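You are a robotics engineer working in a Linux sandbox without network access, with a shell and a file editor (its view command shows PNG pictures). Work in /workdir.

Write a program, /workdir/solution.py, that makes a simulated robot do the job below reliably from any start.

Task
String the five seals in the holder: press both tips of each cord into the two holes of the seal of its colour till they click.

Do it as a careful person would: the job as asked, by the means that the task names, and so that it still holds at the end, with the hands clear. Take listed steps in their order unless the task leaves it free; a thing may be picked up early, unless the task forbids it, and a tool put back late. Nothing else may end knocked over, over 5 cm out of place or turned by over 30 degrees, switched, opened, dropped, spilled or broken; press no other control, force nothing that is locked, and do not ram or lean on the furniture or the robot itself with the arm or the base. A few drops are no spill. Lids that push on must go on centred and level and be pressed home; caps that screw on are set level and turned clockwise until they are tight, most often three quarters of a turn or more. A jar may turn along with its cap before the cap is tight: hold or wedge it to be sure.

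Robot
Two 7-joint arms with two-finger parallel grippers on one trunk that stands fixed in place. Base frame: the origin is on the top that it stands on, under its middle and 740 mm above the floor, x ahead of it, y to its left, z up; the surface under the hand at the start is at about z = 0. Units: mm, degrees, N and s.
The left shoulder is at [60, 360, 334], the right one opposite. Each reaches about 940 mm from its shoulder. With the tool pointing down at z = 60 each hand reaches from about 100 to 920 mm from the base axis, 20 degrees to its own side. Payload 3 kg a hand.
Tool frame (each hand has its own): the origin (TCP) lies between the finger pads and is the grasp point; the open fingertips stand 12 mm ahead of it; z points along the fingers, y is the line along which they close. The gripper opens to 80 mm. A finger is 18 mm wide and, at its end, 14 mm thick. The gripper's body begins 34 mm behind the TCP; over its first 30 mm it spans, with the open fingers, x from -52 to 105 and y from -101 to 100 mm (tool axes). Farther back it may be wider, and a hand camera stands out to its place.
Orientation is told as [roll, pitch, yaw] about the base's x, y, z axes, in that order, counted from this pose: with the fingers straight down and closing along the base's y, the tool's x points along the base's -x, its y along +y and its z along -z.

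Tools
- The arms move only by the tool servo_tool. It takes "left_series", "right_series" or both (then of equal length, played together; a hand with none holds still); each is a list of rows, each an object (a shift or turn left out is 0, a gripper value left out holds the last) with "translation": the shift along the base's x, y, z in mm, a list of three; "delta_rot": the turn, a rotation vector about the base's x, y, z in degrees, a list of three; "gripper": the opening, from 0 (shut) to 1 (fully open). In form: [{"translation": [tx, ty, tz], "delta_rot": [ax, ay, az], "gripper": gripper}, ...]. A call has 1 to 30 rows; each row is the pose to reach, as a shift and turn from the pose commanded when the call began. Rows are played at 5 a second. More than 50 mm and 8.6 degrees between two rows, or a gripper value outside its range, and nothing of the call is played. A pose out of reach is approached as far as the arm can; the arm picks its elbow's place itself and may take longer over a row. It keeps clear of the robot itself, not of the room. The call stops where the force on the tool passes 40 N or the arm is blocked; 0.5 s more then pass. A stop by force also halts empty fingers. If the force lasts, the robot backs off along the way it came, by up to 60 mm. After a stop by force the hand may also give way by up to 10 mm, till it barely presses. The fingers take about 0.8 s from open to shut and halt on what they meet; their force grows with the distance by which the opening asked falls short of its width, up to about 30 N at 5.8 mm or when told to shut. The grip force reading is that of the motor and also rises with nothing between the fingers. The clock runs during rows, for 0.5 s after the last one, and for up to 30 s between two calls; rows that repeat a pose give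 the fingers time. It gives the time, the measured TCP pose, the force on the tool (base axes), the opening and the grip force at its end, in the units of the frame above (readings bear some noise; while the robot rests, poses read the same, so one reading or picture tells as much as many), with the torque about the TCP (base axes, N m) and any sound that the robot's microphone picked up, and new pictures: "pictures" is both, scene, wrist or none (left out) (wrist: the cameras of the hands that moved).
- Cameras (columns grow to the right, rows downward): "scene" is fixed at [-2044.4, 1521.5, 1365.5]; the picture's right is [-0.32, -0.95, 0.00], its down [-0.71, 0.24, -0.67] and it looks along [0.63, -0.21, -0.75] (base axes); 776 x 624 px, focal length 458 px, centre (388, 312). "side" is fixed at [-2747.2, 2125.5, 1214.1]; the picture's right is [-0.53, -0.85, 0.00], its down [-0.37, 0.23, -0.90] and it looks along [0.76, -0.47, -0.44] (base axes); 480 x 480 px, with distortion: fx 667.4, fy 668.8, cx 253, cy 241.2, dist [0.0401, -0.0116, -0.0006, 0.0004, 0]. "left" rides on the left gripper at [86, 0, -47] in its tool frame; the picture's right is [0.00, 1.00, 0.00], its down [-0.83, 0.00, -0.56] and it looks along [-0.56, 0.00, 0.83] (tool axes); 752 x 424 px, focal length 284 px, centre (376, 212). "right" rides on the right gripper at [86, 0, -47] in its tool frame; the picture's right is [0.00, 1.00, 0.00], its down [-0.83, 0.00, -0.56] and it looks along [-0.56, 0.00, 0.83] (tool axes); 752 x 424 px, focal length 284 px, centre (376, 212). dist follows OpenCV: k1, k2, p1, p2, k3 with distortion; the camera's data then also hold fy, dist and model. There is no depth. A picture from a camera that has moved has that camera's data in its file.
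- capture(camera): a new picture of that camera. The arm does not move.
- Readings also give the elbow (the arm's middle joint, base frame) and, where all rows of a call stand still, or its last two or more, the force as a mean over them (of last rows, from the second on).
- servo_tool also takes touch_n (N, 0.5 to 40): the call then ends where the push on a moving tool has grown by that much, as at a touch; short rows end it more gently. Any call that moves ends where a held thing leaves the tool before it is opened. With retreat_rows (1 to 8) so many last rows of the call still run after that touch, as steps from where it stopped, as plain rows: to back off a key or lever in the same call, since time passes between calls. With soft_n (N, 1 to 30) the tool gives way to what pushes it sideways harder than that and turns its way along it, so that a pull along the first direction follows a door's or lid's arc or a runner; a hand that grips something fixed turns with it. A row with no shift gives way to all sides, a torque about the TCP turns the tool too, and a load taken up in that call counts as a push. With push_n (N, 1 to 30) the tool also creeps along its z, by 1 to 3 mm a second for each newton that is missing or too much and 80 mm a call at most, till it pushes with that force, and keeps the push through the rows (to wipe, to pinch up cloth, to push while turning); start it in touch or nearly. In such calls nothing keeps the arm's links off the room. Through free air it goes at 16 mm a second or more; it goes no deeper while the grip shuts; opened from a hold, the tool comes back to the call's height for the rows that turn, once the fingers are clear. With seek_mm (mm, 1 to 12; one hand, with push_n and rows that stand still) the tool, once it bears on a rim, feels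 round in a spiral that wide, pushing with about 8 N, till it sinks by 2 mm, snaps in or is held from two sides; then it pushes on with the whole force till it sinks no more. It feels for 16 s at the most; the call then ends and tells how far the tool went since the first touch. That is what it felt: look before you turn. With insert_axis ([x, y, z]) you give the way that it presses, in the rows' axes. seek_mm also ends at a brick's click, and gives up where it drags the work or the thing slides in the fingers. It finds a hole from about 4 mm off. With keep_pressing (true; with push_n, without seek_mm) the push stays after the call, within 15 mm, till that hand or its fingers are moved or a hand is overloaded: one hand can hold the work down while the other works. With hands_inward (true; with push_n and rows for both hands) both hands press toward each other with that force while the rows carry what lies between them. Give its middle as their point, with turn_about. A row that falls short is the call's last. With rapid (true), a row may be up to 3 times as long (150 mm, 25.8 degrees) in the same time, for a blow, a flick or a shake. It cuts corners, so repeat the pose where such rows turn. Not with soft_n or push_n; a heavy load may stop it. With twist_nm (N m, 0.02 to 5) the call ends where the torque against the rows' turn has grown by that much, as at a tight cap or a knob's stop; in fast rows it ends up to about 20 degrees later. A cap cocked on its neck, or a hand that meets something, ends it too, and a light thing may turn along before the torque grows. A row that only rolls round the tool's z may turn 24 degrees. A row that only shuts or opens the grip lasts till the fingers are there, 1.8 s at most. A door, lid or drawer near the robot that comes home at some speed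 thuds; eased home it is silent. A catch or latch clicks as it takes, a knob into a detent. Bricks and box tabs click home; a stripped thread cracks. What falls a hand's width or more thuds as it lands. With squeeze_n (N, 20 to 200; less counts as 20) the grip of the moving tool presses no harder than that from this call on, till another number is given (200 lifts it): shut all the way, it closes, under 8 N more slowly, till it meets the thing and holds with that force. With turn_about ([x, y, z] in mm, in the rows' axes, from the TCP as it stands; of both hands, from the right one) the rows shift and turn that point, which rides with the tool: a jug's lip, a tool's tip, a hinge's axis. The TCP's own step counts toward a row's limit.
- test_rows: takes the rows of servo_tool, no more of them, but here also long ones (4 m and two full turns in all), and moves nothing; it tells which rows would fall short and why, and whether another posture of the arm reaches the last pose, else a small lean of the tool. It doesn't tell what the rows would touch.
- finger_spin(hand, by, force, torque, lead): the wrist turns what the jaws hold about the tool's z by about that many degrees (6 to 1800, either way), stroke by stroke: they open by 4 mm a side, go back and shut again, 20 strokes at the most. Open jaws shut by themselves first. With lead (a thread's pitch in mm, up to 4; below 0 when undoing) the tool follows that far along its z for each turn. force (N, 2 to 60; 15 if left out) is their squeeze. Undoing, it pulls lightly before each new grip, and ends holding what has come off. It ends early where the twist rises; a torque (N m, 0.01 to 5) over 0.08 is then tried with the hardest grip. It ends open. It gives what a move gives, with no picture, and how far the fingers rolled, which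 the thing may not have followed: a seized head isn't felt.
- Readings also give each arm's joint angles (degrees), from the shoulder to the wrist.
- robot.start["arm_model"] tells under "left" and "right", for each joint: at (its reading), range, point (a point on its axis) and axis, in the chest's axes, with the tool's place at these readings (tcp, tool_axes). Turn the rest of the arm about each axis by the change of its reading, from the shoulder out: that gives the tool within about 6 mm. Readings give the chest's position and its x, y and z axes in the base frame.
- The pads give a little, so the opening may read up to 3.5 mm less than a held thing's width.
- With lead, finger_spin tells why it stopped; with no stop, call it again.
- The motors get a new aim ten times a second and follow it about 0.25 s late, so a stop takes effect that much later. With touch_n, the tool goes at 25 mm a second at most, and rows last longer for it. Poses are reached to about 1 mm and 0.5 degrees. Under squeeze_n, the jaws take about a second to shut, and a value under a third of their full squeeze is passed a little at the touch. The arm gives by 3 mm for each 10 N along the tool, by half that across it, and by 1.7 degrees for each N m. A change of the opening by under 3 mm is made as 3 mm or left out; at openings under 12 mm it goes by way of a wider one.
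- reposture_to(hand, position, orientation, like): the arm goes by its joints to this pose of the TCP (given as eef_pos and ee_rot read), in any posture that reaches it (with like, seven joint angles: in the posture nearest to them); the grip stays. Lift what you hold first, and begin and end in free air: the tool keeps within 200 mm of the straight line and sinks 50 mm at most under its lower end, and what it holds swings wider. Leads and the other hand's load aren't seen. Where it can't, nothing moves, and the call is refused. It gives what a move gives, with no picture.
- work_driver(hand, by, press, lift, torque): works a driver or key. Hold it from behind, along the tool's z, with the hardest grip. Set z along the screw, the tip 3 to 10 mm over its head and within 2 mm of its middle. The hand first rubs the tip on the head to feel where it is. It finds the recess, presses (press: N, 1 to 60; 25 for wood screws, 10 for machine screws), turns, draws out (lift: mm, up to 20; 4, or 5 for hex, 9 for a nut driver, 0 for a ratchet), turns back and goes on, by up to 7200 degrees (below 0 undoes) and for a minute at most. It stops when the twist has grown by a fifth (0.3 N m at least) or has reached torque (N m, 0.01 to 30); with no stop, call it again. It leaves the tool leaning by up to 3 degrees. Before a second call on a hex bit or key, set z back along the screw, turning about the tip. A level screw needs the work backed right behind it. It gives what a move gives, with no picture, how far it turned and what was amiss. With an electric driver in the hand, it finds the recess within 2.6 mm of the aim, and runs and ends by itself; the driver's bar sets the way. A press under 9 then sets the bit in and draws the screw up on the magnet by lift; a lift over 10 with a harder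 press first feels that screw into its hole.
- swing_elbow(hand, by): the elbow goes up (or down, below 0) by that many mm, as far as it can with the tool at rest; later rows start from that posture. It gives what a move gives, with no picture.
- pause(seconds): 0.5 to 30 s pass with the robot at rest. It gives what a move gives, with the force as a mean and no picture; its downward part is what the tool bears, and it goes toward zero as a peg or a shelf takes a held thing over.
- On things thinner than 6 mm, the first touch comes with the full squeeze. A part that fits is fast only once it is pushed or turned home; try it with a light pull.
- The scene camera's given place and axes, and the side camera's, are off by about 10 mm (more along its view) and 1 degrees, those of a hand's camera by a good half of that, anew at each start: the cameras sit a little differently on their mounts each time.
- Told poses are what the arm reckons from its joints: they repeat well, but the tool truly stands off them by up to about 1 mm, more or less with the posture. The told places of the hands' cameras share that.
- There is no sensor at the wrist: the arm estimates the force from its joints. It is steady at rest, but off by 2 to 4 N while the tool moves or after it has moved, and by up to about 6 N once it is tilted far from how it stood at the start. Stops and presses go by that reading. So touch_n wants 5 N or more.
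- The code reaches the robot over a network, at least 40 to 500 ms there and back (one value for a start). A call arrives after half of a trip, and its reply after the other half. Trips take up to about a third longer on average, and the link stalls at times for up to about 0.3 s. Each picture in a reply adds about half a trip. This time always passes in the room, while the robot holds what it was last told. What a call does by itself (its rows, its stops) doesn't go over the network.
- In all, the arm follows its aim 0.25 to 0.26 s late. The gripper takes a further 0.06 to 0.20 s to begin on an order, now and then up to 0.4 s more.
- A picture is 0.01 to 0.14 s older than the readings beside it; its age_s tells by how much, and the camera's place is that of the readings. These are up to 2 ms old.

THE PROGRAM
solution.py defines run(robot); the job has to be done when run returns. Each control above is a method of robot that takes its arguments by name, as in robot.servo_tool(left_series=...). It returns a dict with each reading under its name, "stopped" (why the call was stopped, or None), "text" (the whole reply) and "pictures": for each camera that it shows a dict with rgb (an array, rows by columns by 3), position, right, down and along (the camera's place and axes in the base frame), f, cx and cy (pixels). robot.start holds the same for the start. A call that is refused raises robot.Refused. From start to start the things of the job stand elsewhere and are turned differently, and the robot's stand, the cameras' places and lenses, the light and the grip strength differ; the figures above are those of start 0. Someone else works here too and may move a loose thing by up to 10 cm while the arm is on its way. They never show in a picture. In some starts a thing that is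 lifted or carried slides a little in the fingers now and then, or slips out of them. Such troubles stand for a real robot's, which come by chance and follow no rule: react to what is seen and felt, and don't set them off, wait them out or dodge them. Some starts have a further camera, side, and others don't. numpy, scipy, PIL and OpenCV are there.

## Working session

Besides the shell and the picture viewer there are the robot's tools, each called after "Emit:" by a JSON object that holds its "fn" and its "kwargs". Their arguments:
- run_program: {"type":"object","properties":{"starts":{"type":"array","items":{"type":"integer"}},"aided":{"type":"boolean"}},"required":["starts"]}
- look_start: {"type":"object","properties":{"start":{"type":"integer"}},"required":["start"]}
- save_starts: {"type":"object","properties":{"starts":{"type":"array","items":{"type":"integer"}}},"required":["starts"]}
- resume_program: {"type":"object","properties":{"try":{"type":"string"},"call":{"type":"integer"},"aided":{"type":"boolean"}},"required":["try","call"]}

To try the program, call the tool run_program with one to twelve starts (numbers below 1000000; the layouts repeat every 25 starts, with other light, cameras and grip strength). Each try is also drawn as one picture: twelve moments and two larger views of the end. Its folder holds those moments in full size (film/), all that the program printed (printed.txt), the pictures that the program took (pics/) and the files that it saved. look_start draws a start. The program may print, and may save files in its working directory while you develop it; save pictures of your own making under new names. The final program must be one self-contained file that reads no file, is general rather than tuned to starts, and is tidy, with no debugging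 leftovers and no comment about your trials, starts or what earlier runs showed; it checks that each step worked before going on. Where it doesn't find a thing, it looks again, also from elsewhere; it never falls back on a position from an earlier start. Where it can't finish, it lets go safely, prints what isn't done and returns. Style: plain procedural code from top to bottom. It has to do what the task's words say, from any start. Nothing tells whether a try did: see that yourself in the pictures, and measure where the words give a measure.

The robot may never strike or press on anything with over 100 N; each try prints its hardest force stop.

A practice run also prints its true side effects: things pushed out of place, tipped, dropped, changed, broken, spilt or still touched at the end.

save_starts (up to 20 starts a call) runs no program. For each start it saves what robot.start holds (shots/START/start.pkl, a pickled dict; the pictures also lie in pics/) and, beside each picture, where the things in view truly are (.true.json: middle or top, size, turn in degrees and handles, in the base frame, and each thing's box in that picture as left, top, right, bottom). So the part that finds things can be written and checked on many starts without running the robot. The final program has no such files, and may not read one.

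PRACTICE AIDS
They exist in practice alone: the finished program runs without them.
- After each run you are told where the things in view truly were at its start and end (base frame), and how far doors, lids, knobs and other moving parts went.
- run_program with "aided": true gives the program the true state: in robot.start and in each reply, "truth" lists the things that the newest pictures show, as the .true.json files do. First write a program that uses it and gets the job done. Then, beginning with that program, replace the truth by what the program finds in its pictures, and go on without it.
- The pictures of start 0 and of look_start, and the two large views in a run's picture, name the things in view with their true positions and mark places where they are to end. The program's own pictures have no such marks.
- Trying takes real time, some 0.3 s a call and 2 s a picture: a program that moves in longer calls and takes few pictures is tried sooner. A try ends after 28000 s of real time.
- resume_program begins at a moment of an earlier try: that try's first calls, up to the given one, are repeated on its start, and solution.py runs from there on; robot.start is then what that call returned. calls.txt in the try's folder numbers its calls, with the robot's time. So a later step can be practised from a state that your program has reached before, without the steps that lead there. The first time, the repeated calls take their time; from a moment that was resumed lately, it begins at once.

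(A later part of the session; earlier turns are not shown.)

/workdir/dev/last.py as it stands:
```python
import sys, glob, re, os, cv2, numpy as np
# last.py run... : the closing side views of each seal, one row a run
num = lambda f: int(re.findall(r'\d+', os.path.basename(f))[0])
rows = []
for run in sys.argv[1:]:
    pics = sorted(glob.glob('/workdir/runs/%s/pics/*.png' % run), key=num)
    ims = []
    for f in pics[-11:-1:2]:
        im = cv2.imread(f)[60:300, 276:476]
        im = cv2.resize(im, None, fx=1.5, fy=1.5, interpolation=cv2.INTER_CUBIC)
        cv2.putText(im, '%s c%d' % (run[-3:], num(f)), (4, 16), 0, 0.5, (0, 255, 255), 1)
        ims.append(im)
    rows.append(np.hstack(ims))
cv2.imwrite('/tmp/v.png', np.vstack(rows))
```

```bash
cd /workdir && ls runs/036_start337/pics | wc -l && python3 dev/last.py 036_start340 036_start343 036_start345 && cat dev/fp.py && ls runs/036_start337/pics | tr '\n' ' ' | cut -c1-3000
```

```text
320
import sys, glob, re, os, cv2, numpy as np
# fp.py run cols scale crop first last [step]  (by file number)
run, cols, scale, crop = sys.argv[1], int(sys.argv[2]), float(sys.argv[3]), sys.argv[4]
num = lambda f: int(re.findall(r'\d+', os.path.basename(f))[0])
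pics = sorted([f for f in glob.glob('/workdir/runs/%s/pics/*.png' % run) if num(f) > 0], key=num)
if ',' in sys.argv[5]:
    want = list(map(int, sys.argv[5].split(',')))
    pics = [min(pics, key=lambda f: abs(num(f) - w)) for w in want]
else:
    pics = [f for f in pics if int(sys.argv[5]) <= num(f) <= int(sys.argv[6])][::int(sys.argv[7]) if len(sys.argv) > 7 else 1]
ims = []
for f in pics:
    im = cv2.imread(f)
    if crop != '-':
        x0, y0, x1, y1 = map(int, crop.split(',')); im = im[y0:y1, x0:x1]
    im = cv2.resize(im, None, fx=scale, fy=scale, interpolation=cv2.INTER_CUBIC if scale > 1 else cv2.INTER_AREA)
    cv2.putText(im, os.path.basename(f)[:-4], (4, 16), 0, 0.5, (0, 255, 255), 1)
    ims.append(im)
while len(ims) % cols: ims.append(0 * ims[0])
cv2.imwrite('/tmp/v.png', np.vstack([np.hstack(ims[i:i + cols]) for i in range(0, len(ims), cols)]))
print(len(pics))
000_left.json 000_left.png 000_right.json 000_right.png 000_scene.json 000_scene.png 000_side.json 000_side.png 007_left.json 007_left.png 011_left.json 011_left.png 014_left.json 014_left.png 018_left.json 018_left.png 027_right.json 027_right.png 030_right.json 030_right.png 034_right.json 034_right.png 037_right.json 037_right.png 041_right.json 041_right.png 047_right.json 047_right.png 051_right.json 051_right.png 077_right.json 077_right.png 082_right.json 082_right.png 085_right.json 085_right.png 1003_left.json 1003_left.png 1006_left.json 1006_left.png 1026_left.json 1026_left.png 1033_right.json 1033_right.png 1036_right.json 1036_right.png 1041_right.json 1041_right.png 1045_right.json 1045_right.png 1048_right.json 1048_right.png 104_right.json 104_right.png 1057_right.json 1057_right.png 1060_right.json 1060_right.png 1064_right.json 1064_right.png 1068_right.json 1068_right.png 1072_right.json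 1072_right.png 1075_right.json 1075_right.png 1096_right.json 1096_right.png 1102_left.json 1102_left.png 1105_left.json 1105_left.png 110_right.json 110_right.png 1129_left.json 1129_left.png 1134_left.json 1134_left.png 1137_left.json 1137_left.png 113_right.json 113_right.png 1148_left.json 1148_left.png 1154_left.json 1154_left.png 1157_left.json 1157_left.png 1160_left.json 1160_left.png 1179_left.json 1179_left.png 1185_left.json 1185_left.png 1188_left.json 1188_left.png 1195_left.json 1195_left.png 1198_left.json 1198_left.png 1204_left.json 1204_left.png 1207_left.json 1207_left.png 1213_left.json 1213_left.png 1216_left.json 1216_left.png 1221_left.json 1221_left.png 135_right.json 135_right.png 142_right.json 142_right.png 145_right.json 145_right.png 168_right.json 168_right.png 175_right.json 175_right.png 178_right.json 178_right.png 199_right.json 199_right.png 204_right.json 204_right.png 208_right.json 208_right.png 232_right.json 232_right.png 238_right.json 238_right.png 241_right.json 241_right.png 263_right.json 263_right.png 269_right.json 269_right.png 272_right.json 272_right.png 283_right.json 283_right.png 290_right.json 290_right.png 293_right.json 293_right.png 296_right.json 296_right.png 317_right.json 317_right.png 321_right.json 321_right.png 324_right.json 324_right.png 342_right.json 342_right.png 346_right.json 346_right.png 349_right.json 349_right.png 361_right.json 361_right.png 367_right.json 367_right.png 370_right.json 370_right.png 373_right.json 373_right.png 396_right.json 396_right.png 401_right.json 401_right.png 404_right.json 404_right.png 425_right.json 425_right.png 431_right.json 431_right.png 434_right.json 434_right.png 452_right.json 452_right.png 456_right.json 456_right.png 459_right.json 459_right.png 471_right.json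 471_right.png 477_right.json 477_right.png 480_right.json 480_right.png 483_right.json 483_right.png 504_right.json 504_right.png 508_right.json 508_right.png 511_right.json 511_right.png 523_right.json 523_right.png 529_right.json 529_right.png 532_right.json 532_right.png 5
```

View /tmp/v.png

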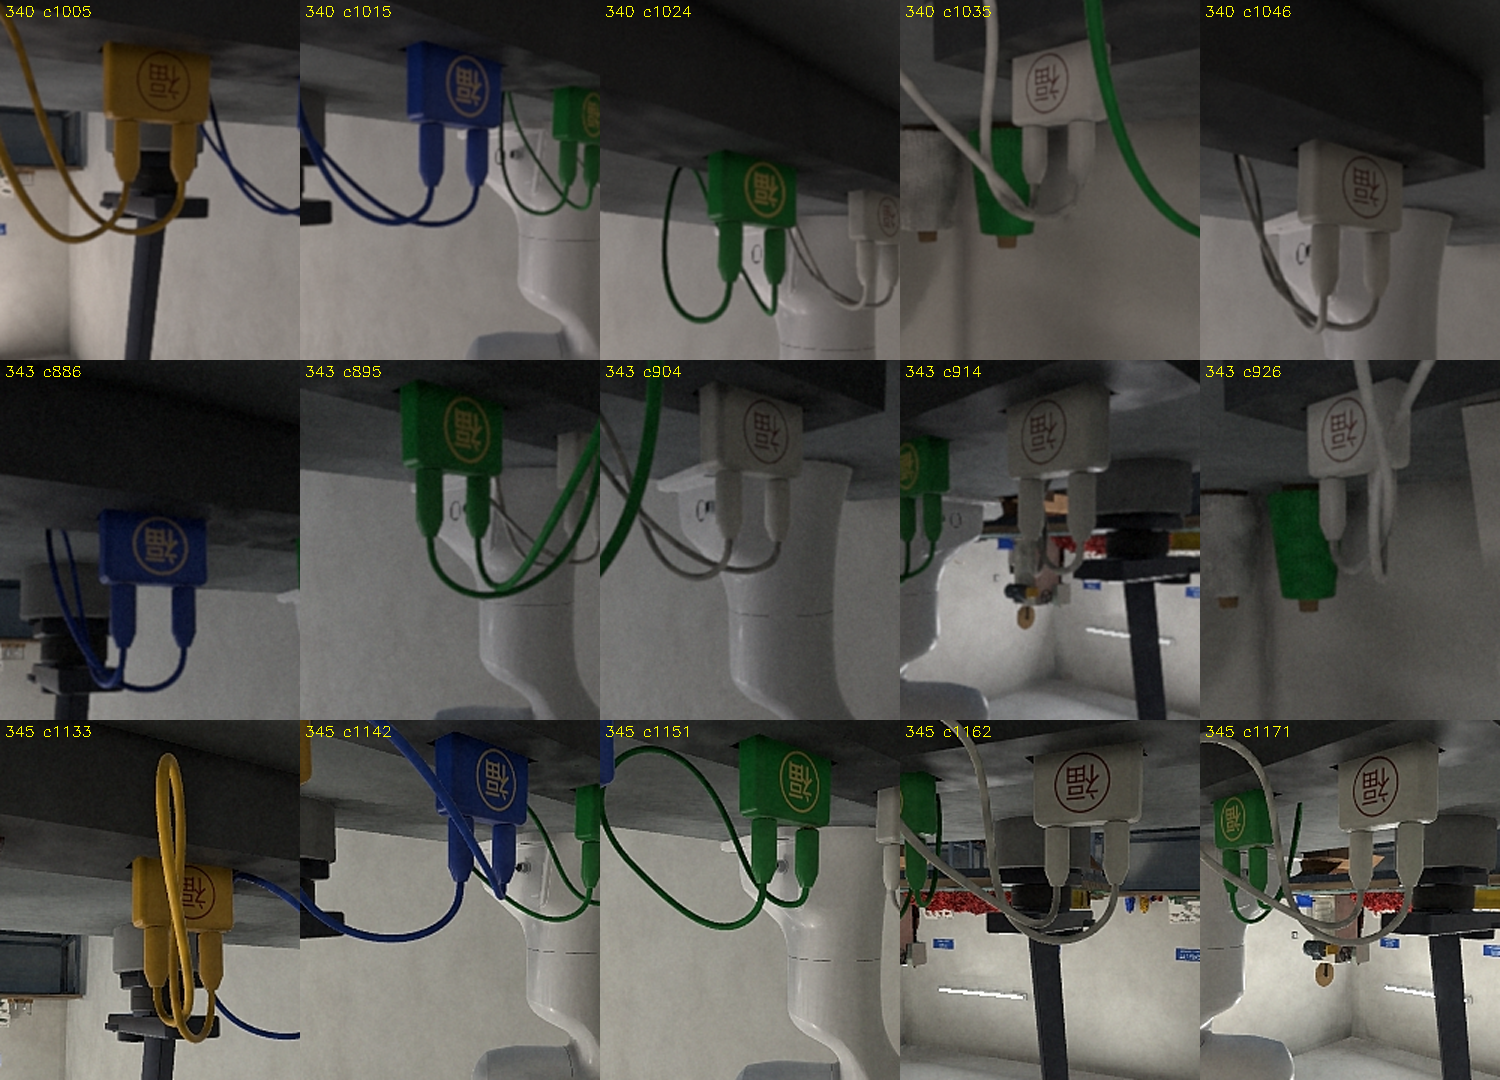

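```bash
cd /workdir && ls runs/036_start337/pics | grep png | sed 's/_.*//' | sort -n | tr '\n' ' '; sed -n 560,760p solution.py
```

```text
000 000 000 000 007 011 014 018 027 030 034 037 041 047 051 077 082 085 104 110 113 135 142 145 168 175 178 199 204 208 232 238 241 263 269 272 283 290 293 296 317 321 324 342 346 349 361 367 370 373 396 401 404 425 431 434 452 456 459 471 477 480 483 504 508 511 523 529 532 535 557 561 564 585 590 593 614 618 621 639 643 646 657 663 666 670 692 696 699 717 722 725 736 742 745 748 771 775 778 796 800 803 814 820 823 826 848 852 855 859 863 866 890 894 897 924 927 930 946 950 953 963 969 972 975 995 1003 1006 1026 1033 1036 1041 1045 1048 1057 1060 1064 1068 1072 1075 1096 1102 1105 1129 1134 1137 1148 1154 1157 1160 1179 1185 1188 1195 1198 1204 1207 1213 1216 1221 
def new_shot(picture, place, axes, opening, mount):
    """A picture in colours that count from the bench's grey, with the tool pose that it was taken from."""
    rgb = np.asarray(picture['rgb'], np.float32)
    sample = rgb[::4, ::4].reshape(-1, 3) + 1
    light = sample.mean(1, keepdims=True)
    rgb = rgb / (np.median(sample / light, 0) * np.median(light))
    return SimpleNamespace(rgb=rgb, place=place, axes=axes, mount=mount, opening=opening,
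                           f=picture['f'], middle=np.array([picture['cx'], picture['cy']]) - 0.5)


def look(job, hand):
    note(job, job.robot.pause(seconds=0.5))
    picture = job.robot.capture(camera=hand)['pictures'][hand]
    job.last_shot[hand] = new_shot(picture, *pose(job, hand), job.now[hand + '_opening'], job.mount[hand])
    return job.last_shot[hand]


def camera_of(shot):
    """Place and axes of a shot's camera; mount holds the shift and turn by which it sits off its told place."""
    eye = shot.place + shot.axes @ (CAMERA_PLACE + shot.mount[:3])
    return eye, shot.axes @ CAMERA_AXES @ rot(shot.mount[3:])


def pixels_of(shot, points):
    eye, axes = camera_of(shot)
    local = (points - eye) @ axes
    return shot.middle + shot.f * local[..., :2] / np.maximum(local[..., 2:], 1e-3)


def across_view(shot, point):
    return unit(np.cross(UP, point - camera_of(shot)[0]))


def in_sight(shot):
    """The mask of the pixels that the fingers do not cover."""
    mask = np.ones(shot.rgb.shape[:2], np.uint8)
    for side in (1, -1):
        for part in FINGER_OUTLINE:
            corners = np.array([(x, side * (shot.opening / 2 + y), z) for half, y, z in part for x in (-half, half)])
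            pixels = pixels_of(shot, shot.place + corners @ shot.axes.T)
            cv2.fillConvexPoly(mask, cv2.convexHull(np.int32(np.round(pixels))), 0)
    return mask


def level_grid(middle, half, height, step):
    x, y = (np.arange(-h, h + step / 2, step) + m for m, h in zip(middle[:2], half))
    return np.stack(np.broadcast_arrays(x[:, None], y[None, :], float(height)), -1)


def sampled(shot, picture, points):
    """The values of a picture, or of a map made from it, at a grid of points in the room."""
    pixels = np.float32(np.clip(pixels_of(shot, points), -9, 9999))
    return cv2.remap(picture, pixels[..., 0], pixels[..., 1], cv2.INTER_LINEAR)


def disc(radius, step, hollow=-9.0):
    n = int(radius / step) + 1
    r = step * np.hypot(*np.mgrid[-n:n + 1, -n:n + 1])
    weight = np.clip((radius - r) / step + 0.5, 0, 1) * np.clip((r - hollow) / step + 0.5, 0, 1)
    return np.float32(weight / weight.sum())


def peaks(score, least, apart):
    top = (score >= cv2.dilate(score, np.ones((2 * apart + 1,) * 2))) & (score > least)
    found = np.argwhere(top)
    return found[np.argsort(-score[top])]


# ---------------------------------------------------------------- seals

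def holes_in(shot, middle, half):
    """The dark round spots at the height of the seals' tops within some area."""
    step = 0.5
    grid = level_grid(middle, half, SEAL_TOP, step)
    value = sampled(shot, shot.rgb * in_sight(shot)[..., None], grid).max(2)
    inner = cv2.filter2D(value, -1, disc(1.6, step))
    soft = cv2.GaussianBlur(value, (0, 0), 1.2)
    around = np.min([np.roll(soft, np.int32(np.round(heading(a)[:2] * 4.1 / step)), (0, 1))
                     for a in range(0, 360, 30)], 0)
    rim, core = (cv2.filter2D(value, -1, shape) for shape in (disc(3.8, step, 2.6), disc(2.6, step)))
    depth = cv2.GaussianBlur(rim - core, (0, 0), 1)
    holes = []
    for i, j in peaks(np.float32(depth * (around > 1.2 * inner + 0.08)), 0.05, 6)[:60]:
        patch = depth[i - 1:i + 2, j - 1:j + 2]
        if patch.shape == (3, 3):
            slip = [(p[2] - p[0]) / max(4 * p[1] - 2 * p[0] - 2 * p[2], 1e-6) for p in (patch[:, 1], patch[1])]
            holes.append(grid[i, j] + step * np.append(np.clip(slip, -1, 1), 0))
    return holes


def colour_name(rgb):
    tint = rgb / rgb.sum()
    return min(COLOURS, key=lambda colour: np.linalg.norm(tint - TINTS[colour]))


def seals_in(shot, middle, half):
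    """The seals that show both their holes, each as the two holes' places, by colour."""
    holes = holes_in(shot, middle, half)
    best = {}
    for a in holes:
        for b in holes:
            if b[1] - a[1] > HOLE_OFFSET and abs(np.linalg.norm(b - a) / (2 * HOLE_OFFSET) - 1) < 0.12:
                across = np.cross(UP, unit(b - a))
                between = np.array([[a + t * (b - a) + s * across for t in (0.25, 0.4, 0.5, 0.6, 0.75)]
                                    for s in (-2, 0, 2)])
                beside = np.array([[(a + b) / 2 + s * across for s in (-10, 10)]])
                top, off = sampled(shot, shot.rgb, between).reshape(-1, 3), sampled(shot, shot.rgb, beside)
                value = top.max(1)
                flaw = value.std() / value.mean() + 0.3 * off.max(2).min() / value.mean()
                colour = colour_name(top.mean(0))
                if flaw < best.get(colour, (0.3,))[0]:
                    best[colour] = flaw, np.array([a, b])
    return {colour: pair for colour, (_, pair) in best.items()}


def fit_mount(shots, sightings):
    """Finds how a camera sits on its hand from the holes seen in differently turned shots; gives the holes."""
    mount = shots[0].mount
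    colours = [colour for colour in COLOURS if any(colour in seen for seen in sightings)]
    first = [np.median([seen[colour] for seen in sightings if colour in seen], 0) for colour in colours]
    marks = [(shot, colours.index(colour), pixels_of(shot, pair))
             for shot, seen in zip(shots, sightings) for colour, pair in seen.items()]

    def holes_of(x):
        return np.dstack([x[7:].reshape(-1, 2, 2), np.full((len(colours), 2), SEAL_TOP + x[6])])

    def misfit(x):
        mount[:] = x[:6]
        holes = holes_of(x)
        errors = [(pixels_of(shot, holes[k]) - seen).ravel() / 0.6 for shot, k, seen in marks]
        return np.concatenate([x[:7] / MOUNT_SPREAD] + errors)

    x = np.concatenate([mount, [0], np.array(first)[..., :2].ravel()])
    for loss in ('soft_l1', 'cauchy'):
        x = least_squares(misfit, x, loss=loss, f_scale=3).x
    error = np.abs(misfit(x)[7:]).reshape(-1, 4).max(1) * 0.6
    return dict(zip(colours, holes_of(x))), error


# ---------------------------------------------------------------- the chart

def chart_points(foot, azimuth, across, up):
    """Places on the chart's board; foot and azimuth may be stacks."""
    back, side = heading(azimuth)[..., None, :], heading(azimuth + 90)[..., None, :]
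    slope = np.sin(np.radians(CHART_LEAN)) * back + np.cos(np.radians(CHART_LEAN)) * UP
    return foot[..., None, :] + np.asarray(across)[:, None] * side + np.asarray(up)[:, None] * slope


def find_chart(shots, front):
    """The middle of the chart's lower edge and the way that it leans, from its bright outline, or None."""
    n, half = 14, CHART_WIDTH / 2
    rim = np.array([(a, 0, 0, 1) for a in np.linspace(8 - half, half - 8, 2 * n)]
                   + [(s * half, u, -s, 0) for s in (1, -1) for u in np.linspace(10, 130, n)])
    lights = [in_sight(shot) * (9 + np.log(np.maximum(cv2.GaussianBlur(shot.rgb.min(2), (0, 0), 1), 1)))
              for shot in shots]

    def contrast(guess, width):
        total = 0
        bands = [chart_points(guess * [1, 1, 0], guess[:, 2], *(rim[:, :2] + r * rim[:, 2:]).T)
                 for r in (width, -width)]
        for shot, light in zip(shots, lights):
            inside, outside = (sampled(shot, light, band) for band in bands)
            total += np.where(np.minimum(inside, outside) > 8.9, np.clip(inside - outside, -0.3, 0.3), 0).mean(1)
        return total / len(shots)

    guess = np.mgrid[front:500:7, -300:301:8, -40:41:3].reshape(3, -1).T.astype(float)
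    score = np.concatenate([contrast(part, 6) for part in np.array_split(guess, 12)])
    guess = guess[score.argmax()] + np.mgrid[-8:9:2, -10:11:2, -4:5].reshape(3, -1).T
    score = contrast(guess, 3)
    best = guess[score.argmax()]
    return (best * [1, 1, 0], best[2]) if score.max() > 0.08 else None


# ---------------------------------------------------------------- cords and tips

def inks(rgb, ground):
    """How much of each cord's colour, and of brass, the pixels hold; ground is the brightness around them."""
    light = rgb.mean(-1)
    chroma = (rgb - light[..., None]) / (3 * light[..., None] + 0.3)
    hues = np.float32([TINTS[colour] for colour in COLOURS[:4]]) - np.float32(1 / 3)
    amount = chroma @ np.float32(unit(hues)).T
    nearest = amount.argmax(-1)
    ink = {colour: np.clip(1.7 * amount[..., k] / np.linalg.norm(hues[k]) - 0.25, 0, 1) * (nearest == k)
           for k, colour in enumerate(COLOURS[:4])}
    ink['brass'] = np.clip(amount[..., 1] / 0.09 - 0.25, 0, 1) * (nearest == 1)
    ink['white'] = np.clip((light / (ground + 0.05) - 1.15) / 0.55, 0, 1) * np.clip(2.5 - amount.max(-1) / 0.03, 0, 1)
    return ink


def ground_of(light):
    return cv2.medianBlur(np.uint8(np.clip(100 * light, 0, 255)), 31) / np.float32(100)


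def hidden_by(shot, solids, mask):
    """Clears the pixels of a mask that some boxes cover."""
    signs = np.mgrid[-1:2:2, -1:2:2, -1:2:2].reshape(3, -1).T
    eye, view = camera_of(shot)
    for centre, axes, half, _ in solids:
        corners = centre + (signs * half) @ axes.T
        if ((corners - eye) @ view[:, 2]).min() > 5:
```

```bash
cd /workdir && ls runs/036_start343/pics | grep png | sed 's/_.*//' | sort -n | tail -20 | tr '\n' ' '; python3 dev/fp.py 036_start343 4 1.2 226,40,526,320 862 884; cp /tmp/v.png /tmp/v1.png; python3 dev/fp.py 036_start337 3 0.8 - 848,866,890,924,946,963,995,1026,1033,1045,1057,1072; cp /tmp/v.png /tmp/v2.png
```

```text
828 835 838 841 861 867 870 877 880 886 889 895 898 904 907 914 917 926 929 934 4
12
```

View /tmp/v1.png

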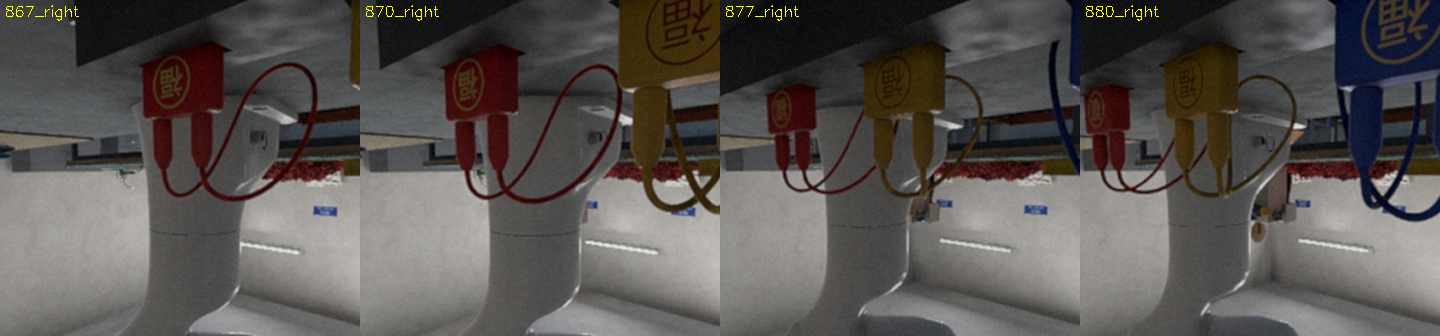

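View /tmp/v2.png

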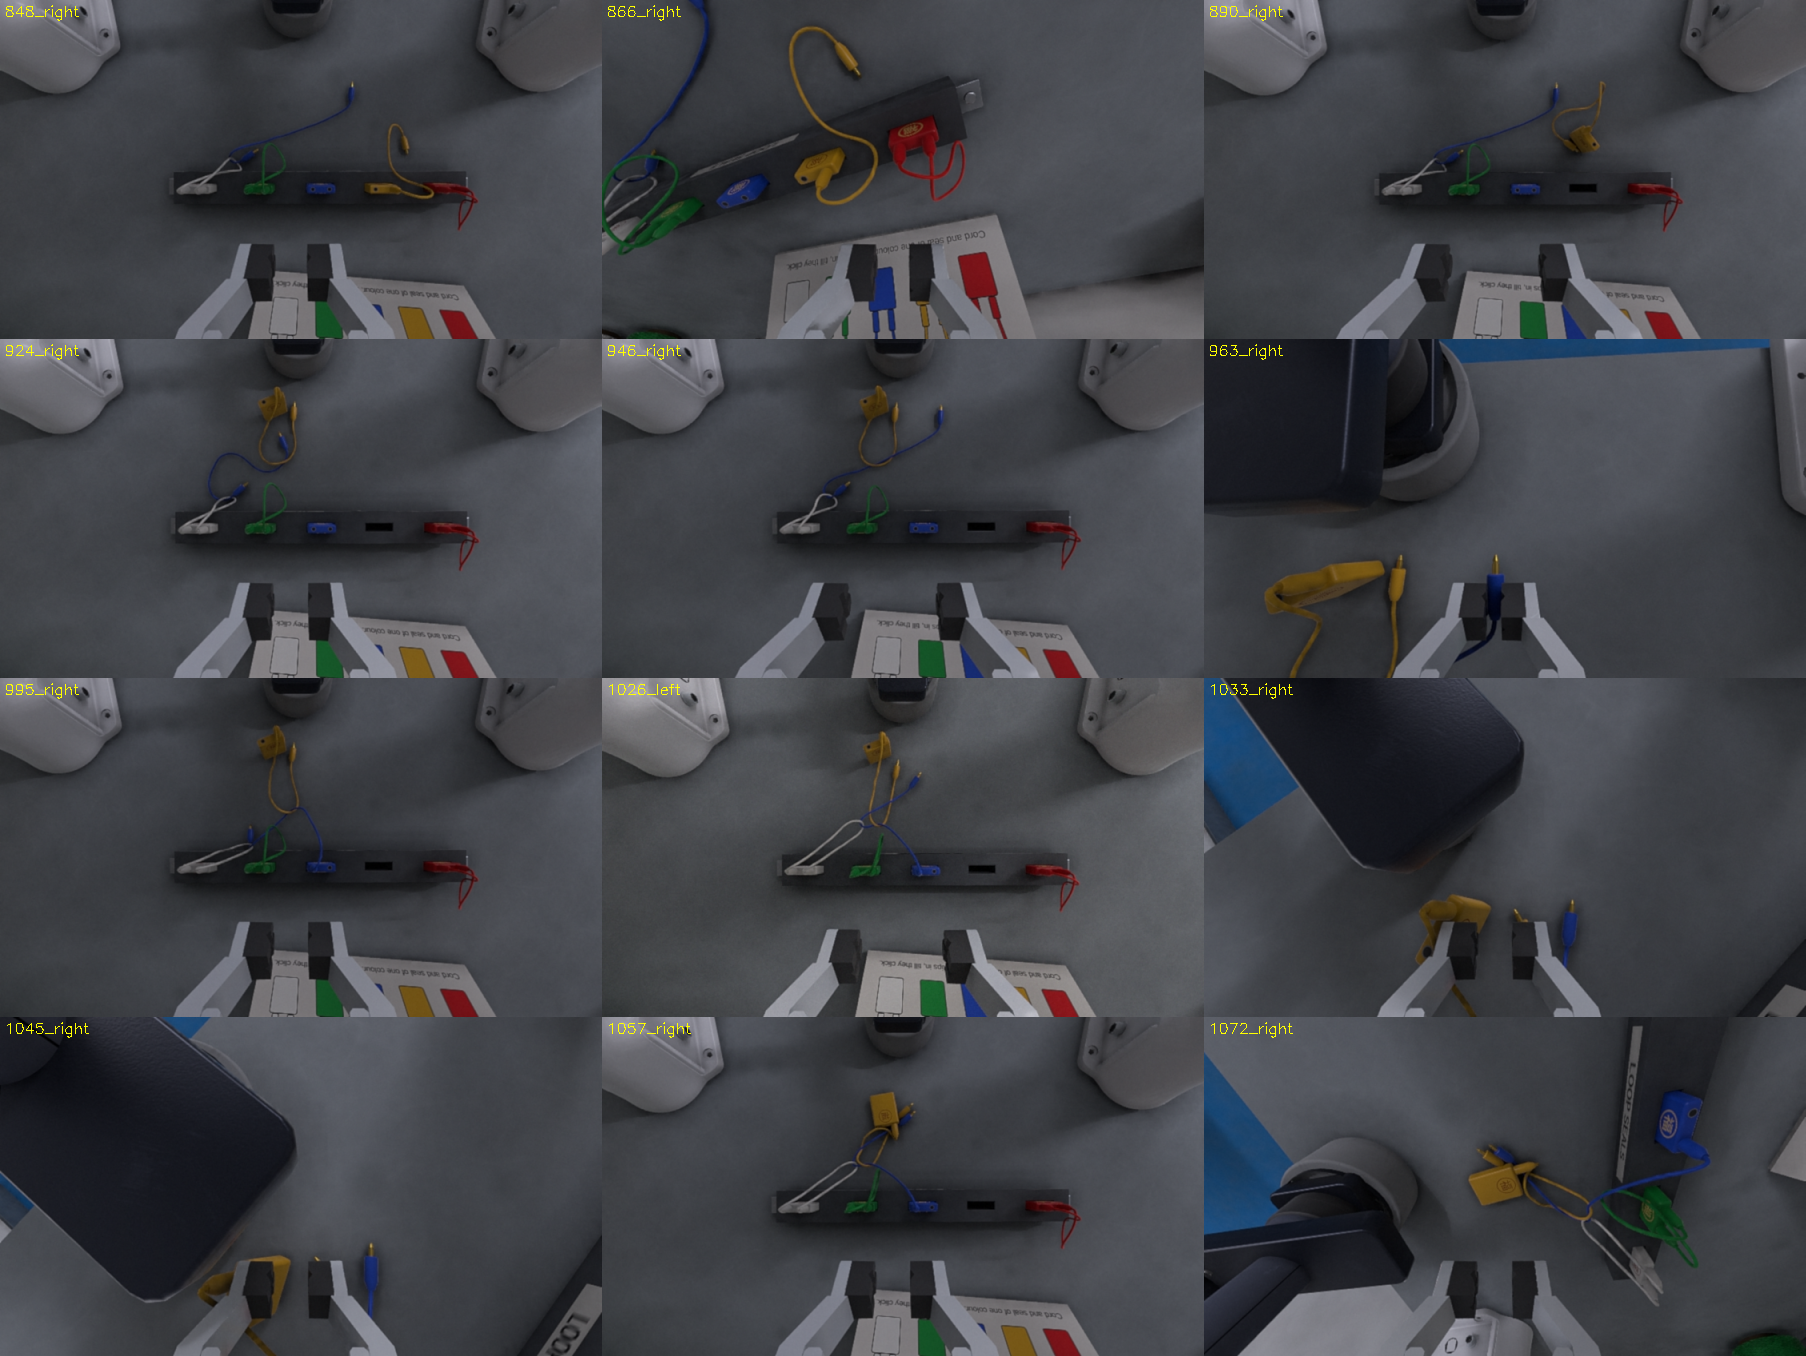

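```bash
cd /workdir && sed -n '800,850p' runs/036_start337/calls.txt | tr '\n' ';'; echo; ls runs/036_start337/ runs/036_start337/film; python3 dev/fp.py 036_start337 2 1.2 - 852,855,859,863,866,890
```

```text
800 1070.5 s capture;801 1074.1 s reposture_to;802 1076.5 s reposture_to;803 1077.6 s pause;804 1077.7 s capture;805 1080.8 s reposture_to;806 1081.9 s pause;807 1082.0 s capture;808 1084.5 s servo_tool;809 1087.8 s reposture_to;810 1089.0 s servo_tool;811 1091.2 s servo_tool;812 1092.0 s servo_tool;813 1092.8 s servo_tool;814 1093.7 s servo_tool;815 1094.5 s servo_tool;816 1095.6 s servo_tool;817 1097.0 s servo_tool;818 1098.3 s reposture_to;819 1099.9 s reposture_to;820 1101.0 s reposture_to;821 1102.2 s reposture_to;822 1108.6 s servo_tool;823 1109.6 s servo_tool;824 1110.6 s servo_tool;825 1111.8 s servo_tool;826 1113.1 s servo_tool;827 1114.5 s reposture_to;828 1117.4 s reposture_to;829 1118.5 s pause;830 1118.7 s capture;831 1124.5 s servo_tool;832 1126.4 s reposture_to;833 1127.5 s pause;834 1127.7 s capture;835 1129.6 s servo_tool;836 1130.7 s pause;837 1130.8 s capture;838 1132.1 s servo_tool;839 1133.3 s servo_tool;840 1135.3 s servo_tool;841 1136.4 s servo_tool;842 1137.8 s servo_tool;843 1139.8 s reposture_to;844 1141.3 s reposture_to;845 1142.4 s reposture_to;846 1143.9 s reposture_to;847 1145.4 s reposture_to;848 1146.8 s servo_tool;849 1149.1 s reposture_to;850 1150.8 s reposture_to;
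runs/036_start337/:
calls.txt
film
film.png
pics
printed.txt
solution.py

runs/036_start337/film:
00_0s.png
01_60s.png
02_96s.png
03_158s.png
04_247s.png
05_382s.png
06_524s.png
07_718s.png
08_888s.png
09_1092s.png
10_1277s.png
11_1567s.png
6
```

```bash
cd /workdir && cat src/60_plan.py | sed -n 1,245p
```

```text
# ---------------------------------------------------------------- planning a step

def open_colours(job):
    return [colour for colour in COLOURS if colour in job.holes and colour not in job.lost
            and len(job.filled[colour]) < 2 and job.setbacks[colour] < MOST_SETBACKS]


def finger_points(place, axes, opening):
    outline = [(0, 12), (7, 12), (14, 12), (0, 4), (7, 4), (15, 4), (0, -5), (8, -5), (16, -5), (10, -14), (26, -16)]
    points = [(x, side * (opening / 2 + y), z) for x in (-9, -4.5, 0, 4.5, 9) for side in (1, -1) for y, z in outline]
    return place + np.array(points) @ axes.T


def fingers_fit(job, place, axes, opening):
    return distance_to(job_solids(job) + mast_solids(), finger_points(place, axes, opening)).min() > 1.5


def ink_under(job, middle, azimuth, along, across, weights):
    """The area of cord in a rectangle of the bench, with a weight for each colour."""
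    points = middle + along[:, None, None] * heading(azimuth) + across[None, :, None] * heading(azimuth + 90)
    cells = np.float32(points - job.grid[0, 0])
    return sum(weight * cv2.remap(job.ink[colour], cells[..., 1], cells[..., 0], cv2.INTER_LINEAR).sum()
               for colour, weight in weights.items())


def grip_pose(tip, grip):
    """The tool pose that puts the fingers' lowest edge under a grip's point on a tip or a bare cord."""
    axes = leaning(azimuth_of(tip.way) + grip.flip + grip.skew, grip.lean)
    edge = tip.centre + grip.at * tip.way - (BARREL_RADIUS + 1.5) * UP
    if edge[2] < (0.4 if grip is PRESS_GRIP else 10):
        edge[2] = 0.4
    elif grip.bare:
        edge[2] = max(edge[2] - 3, (edge[2] > 23) * (2 * HOLDER_HALF[2] + 1.6))
    elif edge[2] > 20:
        edge[2] = max(edge[2], lowest_of(tip.centre, tip.way) + 2)
    return edge - axes @ [-9 * np.sign(grip.lean), 0, 12], axes


def in_hand(tip, place, axes):
    """A tip's place and direction in the tool's axes, once the fingers have shut on it."""
    return SimpleNamespace(colour=tip.colour, centre=(tip.centre - place) @ axes * [1, 0, 1],
                           way=unit(tip.way @ axes * [1, 0, 1]))


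def grip_clutter(job, tip, grip):
    """How much the cords and tips that lie near a tip are in the way of a grip.

    A bare cord that lies flat is best taken with upright fingers: leaning ones catch it only with their corners."""
    place, axes = grip_pose(tip, grip)
    others = [rod(other.centre - 10 * other.way, other.centre + 11 * other.way, BARREL_RADIUS)
              for tips in job.tips.values() for other in tips
              if other.colour != tip.colour or np.linalg.norm(other.centre - tip.centre) > 7]
    on_tips = 12 * (distance_to(others, finger_points(place, axes, grip.opening)).min() < 1)
    if grip.bare:
        swept = box(place - 8 * axes[:, 2], [13, grip.opening / 2 + 10, 22], axes)
        by_corners = grip.lean != 0 and distance_to(bench_solids() + job.things['holder'], tip.centre) < 3
        return tip.cost + on_tips + 5 * by_corners + (distance_to([swept], tip.crowd) < 0).sum() / 6
    beside = np.arange(7 + abs(grip.skew) / 5, grip.opening / 2 + 15)
    along = np.arange(-5.0, 6) if grip.lean > 30 else np.arange(-9.0, 10)
    middle, azimuth = tip.centre + grip.at * tip.way, azimuth_of(tip.way) + grip.skew
    pinched = {**dict.fromkeys(COLOURS, 0.6), **dict.fromkeys(fast_colours(job, tip.colour), 5), tip.colour: 0}
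    cords = (ink_under(job, middle, azimuth, along, np.append(beside, -beside), dict.fromkeys(COLOURS, 1))
             + ink_under(job, middle, azimuth, along[along < 5], np.arange(1 - beside[0], beside[0]), pinched))
    return cords / len(along) + on_tips


def under_loops(job, colours, place):
    return any(np.linalg.norm((place - job.holes[colour].mean(0))[:2]) < LOOP_REACH for colour in colours)


def ways_off(job, colour, place):
    """The ways between a grip and where the hand hovers, the better one first.

    Fingers that came down on the loop of another seal would trap it, so there they come in low from the front."""
    out = next(out for out in range(0, 300, 10)
               if not under_loops(job, fast_colours(job, colour), place - out * job.back))
    before_holder = (job.holder - place) @ job.back > HOLDER_HALF[0]
    return [PICK_LIFT - out * job.back, PICK_LIFT] if out and before_holder else [PICK_LIFT]


def plan_grip(job, hand, tip, grip, least_gap=4.0):
    place, axes = grip_pose(tip, grip)
    if not fingers_fit(job, place, axes, grip.opening):
        return None
    for rank, lift in enumerate(ways_off(job, tip.colour, place)):
        plan = reach(job, hand, place, axes, grip.opening, lift, least_gap)
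        if plan:
            plan.tip, plan.grip, plan.merit = tip, grip, plan.merit - 40 * rank
            return plan
    return None


def press_options(job, hand, held, hole):
    """The ways to press a held tip into a hole, from behind the holder or from before it.

    The camera is on the side of the hole that is filled last, so that the fingers stay clear of the first tip."""
    holes = job.holes[held.colour]
    camera_side = 1 if bool(job.filled[held.colour]) == (hole == 1) else -1
    beside = holes.mean(0) + camera_side * SEAL_PITCH * job.along
    crowded = any(job.filled[colour] and np.linalg.norm(pair.mean(0) - beside) < 30
                  for colour, pair in job.holes.items())
    lean = -np.degrees(np.arctan2(held.way[0], held.way[2]))
    for behind in (1, -1):
        for swing in (40, 48, 56, 33, 63):
            axes = leaning(azimuth_of(behind * job.back) + behind * camera_side * swing, lean)
            place = holes[hole] - axes @ (held.centre + TIP_END * held.way) - PIN_DEPTH * UP
            plan = reach(job, hand, place, axes, NARROW, PRESS_LIFT)
            if plan:
                plan.merit += 2 * behind - abs(swing - 44) / 4 - crowded * swing / 5 - abs(plan.hover[4] - 50) / 30
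                plan.hole = hole
                yield plan


def leaves_room(job, held, hole):
    """Whether the other hole of a seal can still be reached once this one is filled."""
    job.filled[held.colour].append(hole)
    reachable = any(next(press_options(job, hand, held, 1 - hole), None) for hand in HANDS)
    job.filled[held.colour].pop()
    return reachable


def plan_press(job, hand, held):
    filled = job.filled[held.colour]
    holes = [1 - filled[0]] if filled else [hole for hole in (0, 1) if leaves_room(job, held, hole)]
    return max((plan for hole in holes for plan in press_options(job, hand, held, hole)),
               key=lambda plan: plan.merit, default=None)


def pressing_hands(job, colour):
    """The hands that can press the next tip of a colour home, the better one first."""
    tip = SimpleNamespace(colour=colour, centre=BARREL_RADIUS * UP, way=heading(0))
    held = in_hand(tip, *grip_pose(tip, PRESS_GRIP))
    plans = [plan for plan in (plan_press(job, hand, held) for hand in HANDS) if plan]
    return [plan.hand for plan in sorted(plans, key=lambda plan: -plan.merit - 8 * (plan.hand == job.hand))]


def misses_at(job, tip, grip):
    """How often a tip could not be taken where it lies; tries with a like grip count double."""
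    return sum(1 + (tried.flip == grip.flip and abs(tried.lean - grip.lean) + abs(tried.skew - grip.skew) < 30)
               for place, tried in job.missed if np.linalg.norm(tip.centre - place) < 9)


def plan_stringing(job, tip, hands, most_clutter):
    """A grip from which a tip can go straight into its seal, or None."""
    if abs(tip.way[2]) > 0.4 or grip_clutter(job, tip, PRESS_GRIP) + misses_at(job, tip, PRESS_GRIP) > most_clutter:
        return None
    return next((plan for plan in (plan_grip(job, hand, tip, PRESS_GRIP) for hand in hands) if plan), None)


def span_to_seal(job, tip):
    return np.linalg.norm((tip.centre + TIP_TAIL * tip.way - job.holes[tip.colour].mean(0))[:2])


def resting_spots(job, colour, hands, mate):
    """Free places before a seal where a tip of its colour can lie to be taken for pressing, the best first."""
    weights = {other: 0.4 if other == colour else 1 for other in COLOURS}
    seal = job.holes[colour].mean(0) * [1, 1, 0]
    spots = []
    for ahead, aside, turn in np.mgrid[-165:-124:13, -110:111:10, -50:51:25].reshape(3, -1).T:
        azimuth = azimuth_of(-job.back) + turn
        spot = SimpleNamespace(colour=colour, centre=seal + job.frame @ [ahead, aside, BARREL_RADIUS],
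                               way=heading(azimuth))
        apart = np.linalg.norm(spot.centre - mate.centre) if mate else 60
        if span_to_seal(job, spot) < SLACK_SPAN - 10 and 40 < apart < 130:
            cords = ink_under(job, spot.centre, azimuth, np.arange(-20.0, 17), np.arange(-25.0, 26), weights)
            tried = sum(np.linalg.norm(spot.centre - earlier) < 25 for earlier in job.laid[colour])
            cramped = max(200 - min(np.linalg.norm((spot.centre - shoulder(hand))[:2]) for hand in HANDS), 0)
            spot.cost = (cords / 12 + abs(ahead + 145) / 25 + abs(aside) / 80 + abs(turn) / 40 + max(apart - 60, 0) / 30
                         + 2 * tried + cramped / 15
                         + under_loops(job, fast_colours(job, colour), spot.centre - 42 * spot.way))
            spots.append(spot)
    for spot in sorted(spots, key=lambda spot: spot.cost):
        turned_spots = [SimpleNamespace(colour=colour, centre=spot.centre, way=rot([0, 0, a]) @ spot.way)
                        for a in (-10, 10)]
        if any(all(plan_grip(job, hand, tip, PRESS_GRIP, 6) for tip in turned_spots) for hand in hands):
            yield spot


def plan_laying(job, hand, held, grip, spots):
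    """How best to lay a held tip on one of some spots, askew if need be, or None.

    The tip comes in pin first, so that the cord trails behind it."""
    best = None
    for askew, spot in [*product([0], spots), *product((45, -45, 90, -90, 140, -140), spots[::7])]:
        cost = spot.cost - spots[0].cost + 20 * bool(askew) + abs(askew) / 20
        if best and cost >= best.cost:
            break
        axes = leaning(azimuth_of(spot.way) + grip.flip + askew, grip.lean)
        place = spot.centre - axes @ held.centre
        lowest = min(finger_points(place, axes, NARROW)[:, 2].min() - 0.6, lowest_of(spot.centre, axes @ held.way))
        place[2] += spot.centre[2] - BARREL_RADIUS - lowest
        plan = (reach(job, hand, place, axes, NARROW, PICK_LIFT - 35 * spot.way)
                or reach(job, hand, place, axes, NARROW, PICK_LIFT))
        if plan:
            plan.spot, plan.cost = spot, cost + max(20 - plan.merit, 0) / 3
            if not best or plan.cost < best.cost:
                best = plan
    return best


def plan_moving(job, tips, grips, spots, hands):
    """The best of some grips to carry one of some tips to one of some spots, or None."""
    options = [(grip_clutter(job, tip, grip) + abs(grip.skew) / 8 + abs(grip.lean) / 30 + 3 * (hand != job.hand)
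                + 4 * misses_at(job, tip, grip) + job.dice.uniform(0, 1 + 2 * job.setbacks[tip.colour]),
                hand, tip, grip)
               for tip in tips for grip in grips for hand in hands]
    best = None
    for cost, hand, tip, grip in sorted(options, key=lambda option: option[0]):
        if best and cost > best.cost:
            break
        plan = plan_grip(job, hand, tip, grip)
        if plan:
            laying = plan_laying(job, hand, in_hand(tip, plan.place, plan.axes), grip, spots)
            if laying:
                swing = np.abs(laying.hover - plan.hover).max()
                plan.cost = cost + laying.cost + max(35 - plan.merit, 0) / 5 + swing / 100
                if not best or plan.cost < best.cost:
                    best = plan
    return best


def lies_over_holder(job, colour):
    """Whether a cord reaches over the holder, other than to its own seal."""
    behind = any((tip.centre - job.holder) @ job.back > -HOLDER_HALF[0] for tip in job.tips[colour])
    over = ink_under(job, job.holder, azimuth_of(job.back), np.arange(-18.0, 40), np.arange(-195.0, 195), {colour: 1})
    return behind or (not job.filled[colour] and over > 80)


def crossings(job, colour):
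    """For each other loose cord, how plainly it is seen to pass over a cord, and under it."""
    return [((job.ink[other] * job.breaks[colour]).sum(), (job.ink[colour] * job.breaks[other]).sum())
            for other in open_colours(job) if other != colour]


def nearer_seal(job, spot):
    """A spot for a stretch of a cord whose one end is fast: less of the cord lies between there and the seal."""
    toward = unit((job.holes[spot.colour].mean(0) - spot.centre) * [1, 1, 0])
    return SimpleNamespace(colour=spot.colour, centre=spot.centre + 40 * toward + 30 * UP, way=-toward, cost=spot.cost)


def plan_step(job, colour):
    """What to do next with a cord: press a tip home, lay one where that can be done, or else draw the cord there."""
    hands = pressing_hands(job, colour)
    tips = sorted(job.tips[colour], key=lambda tip: -span_to_seal(job, tip))
    moves = len(job.laid[colour])
```

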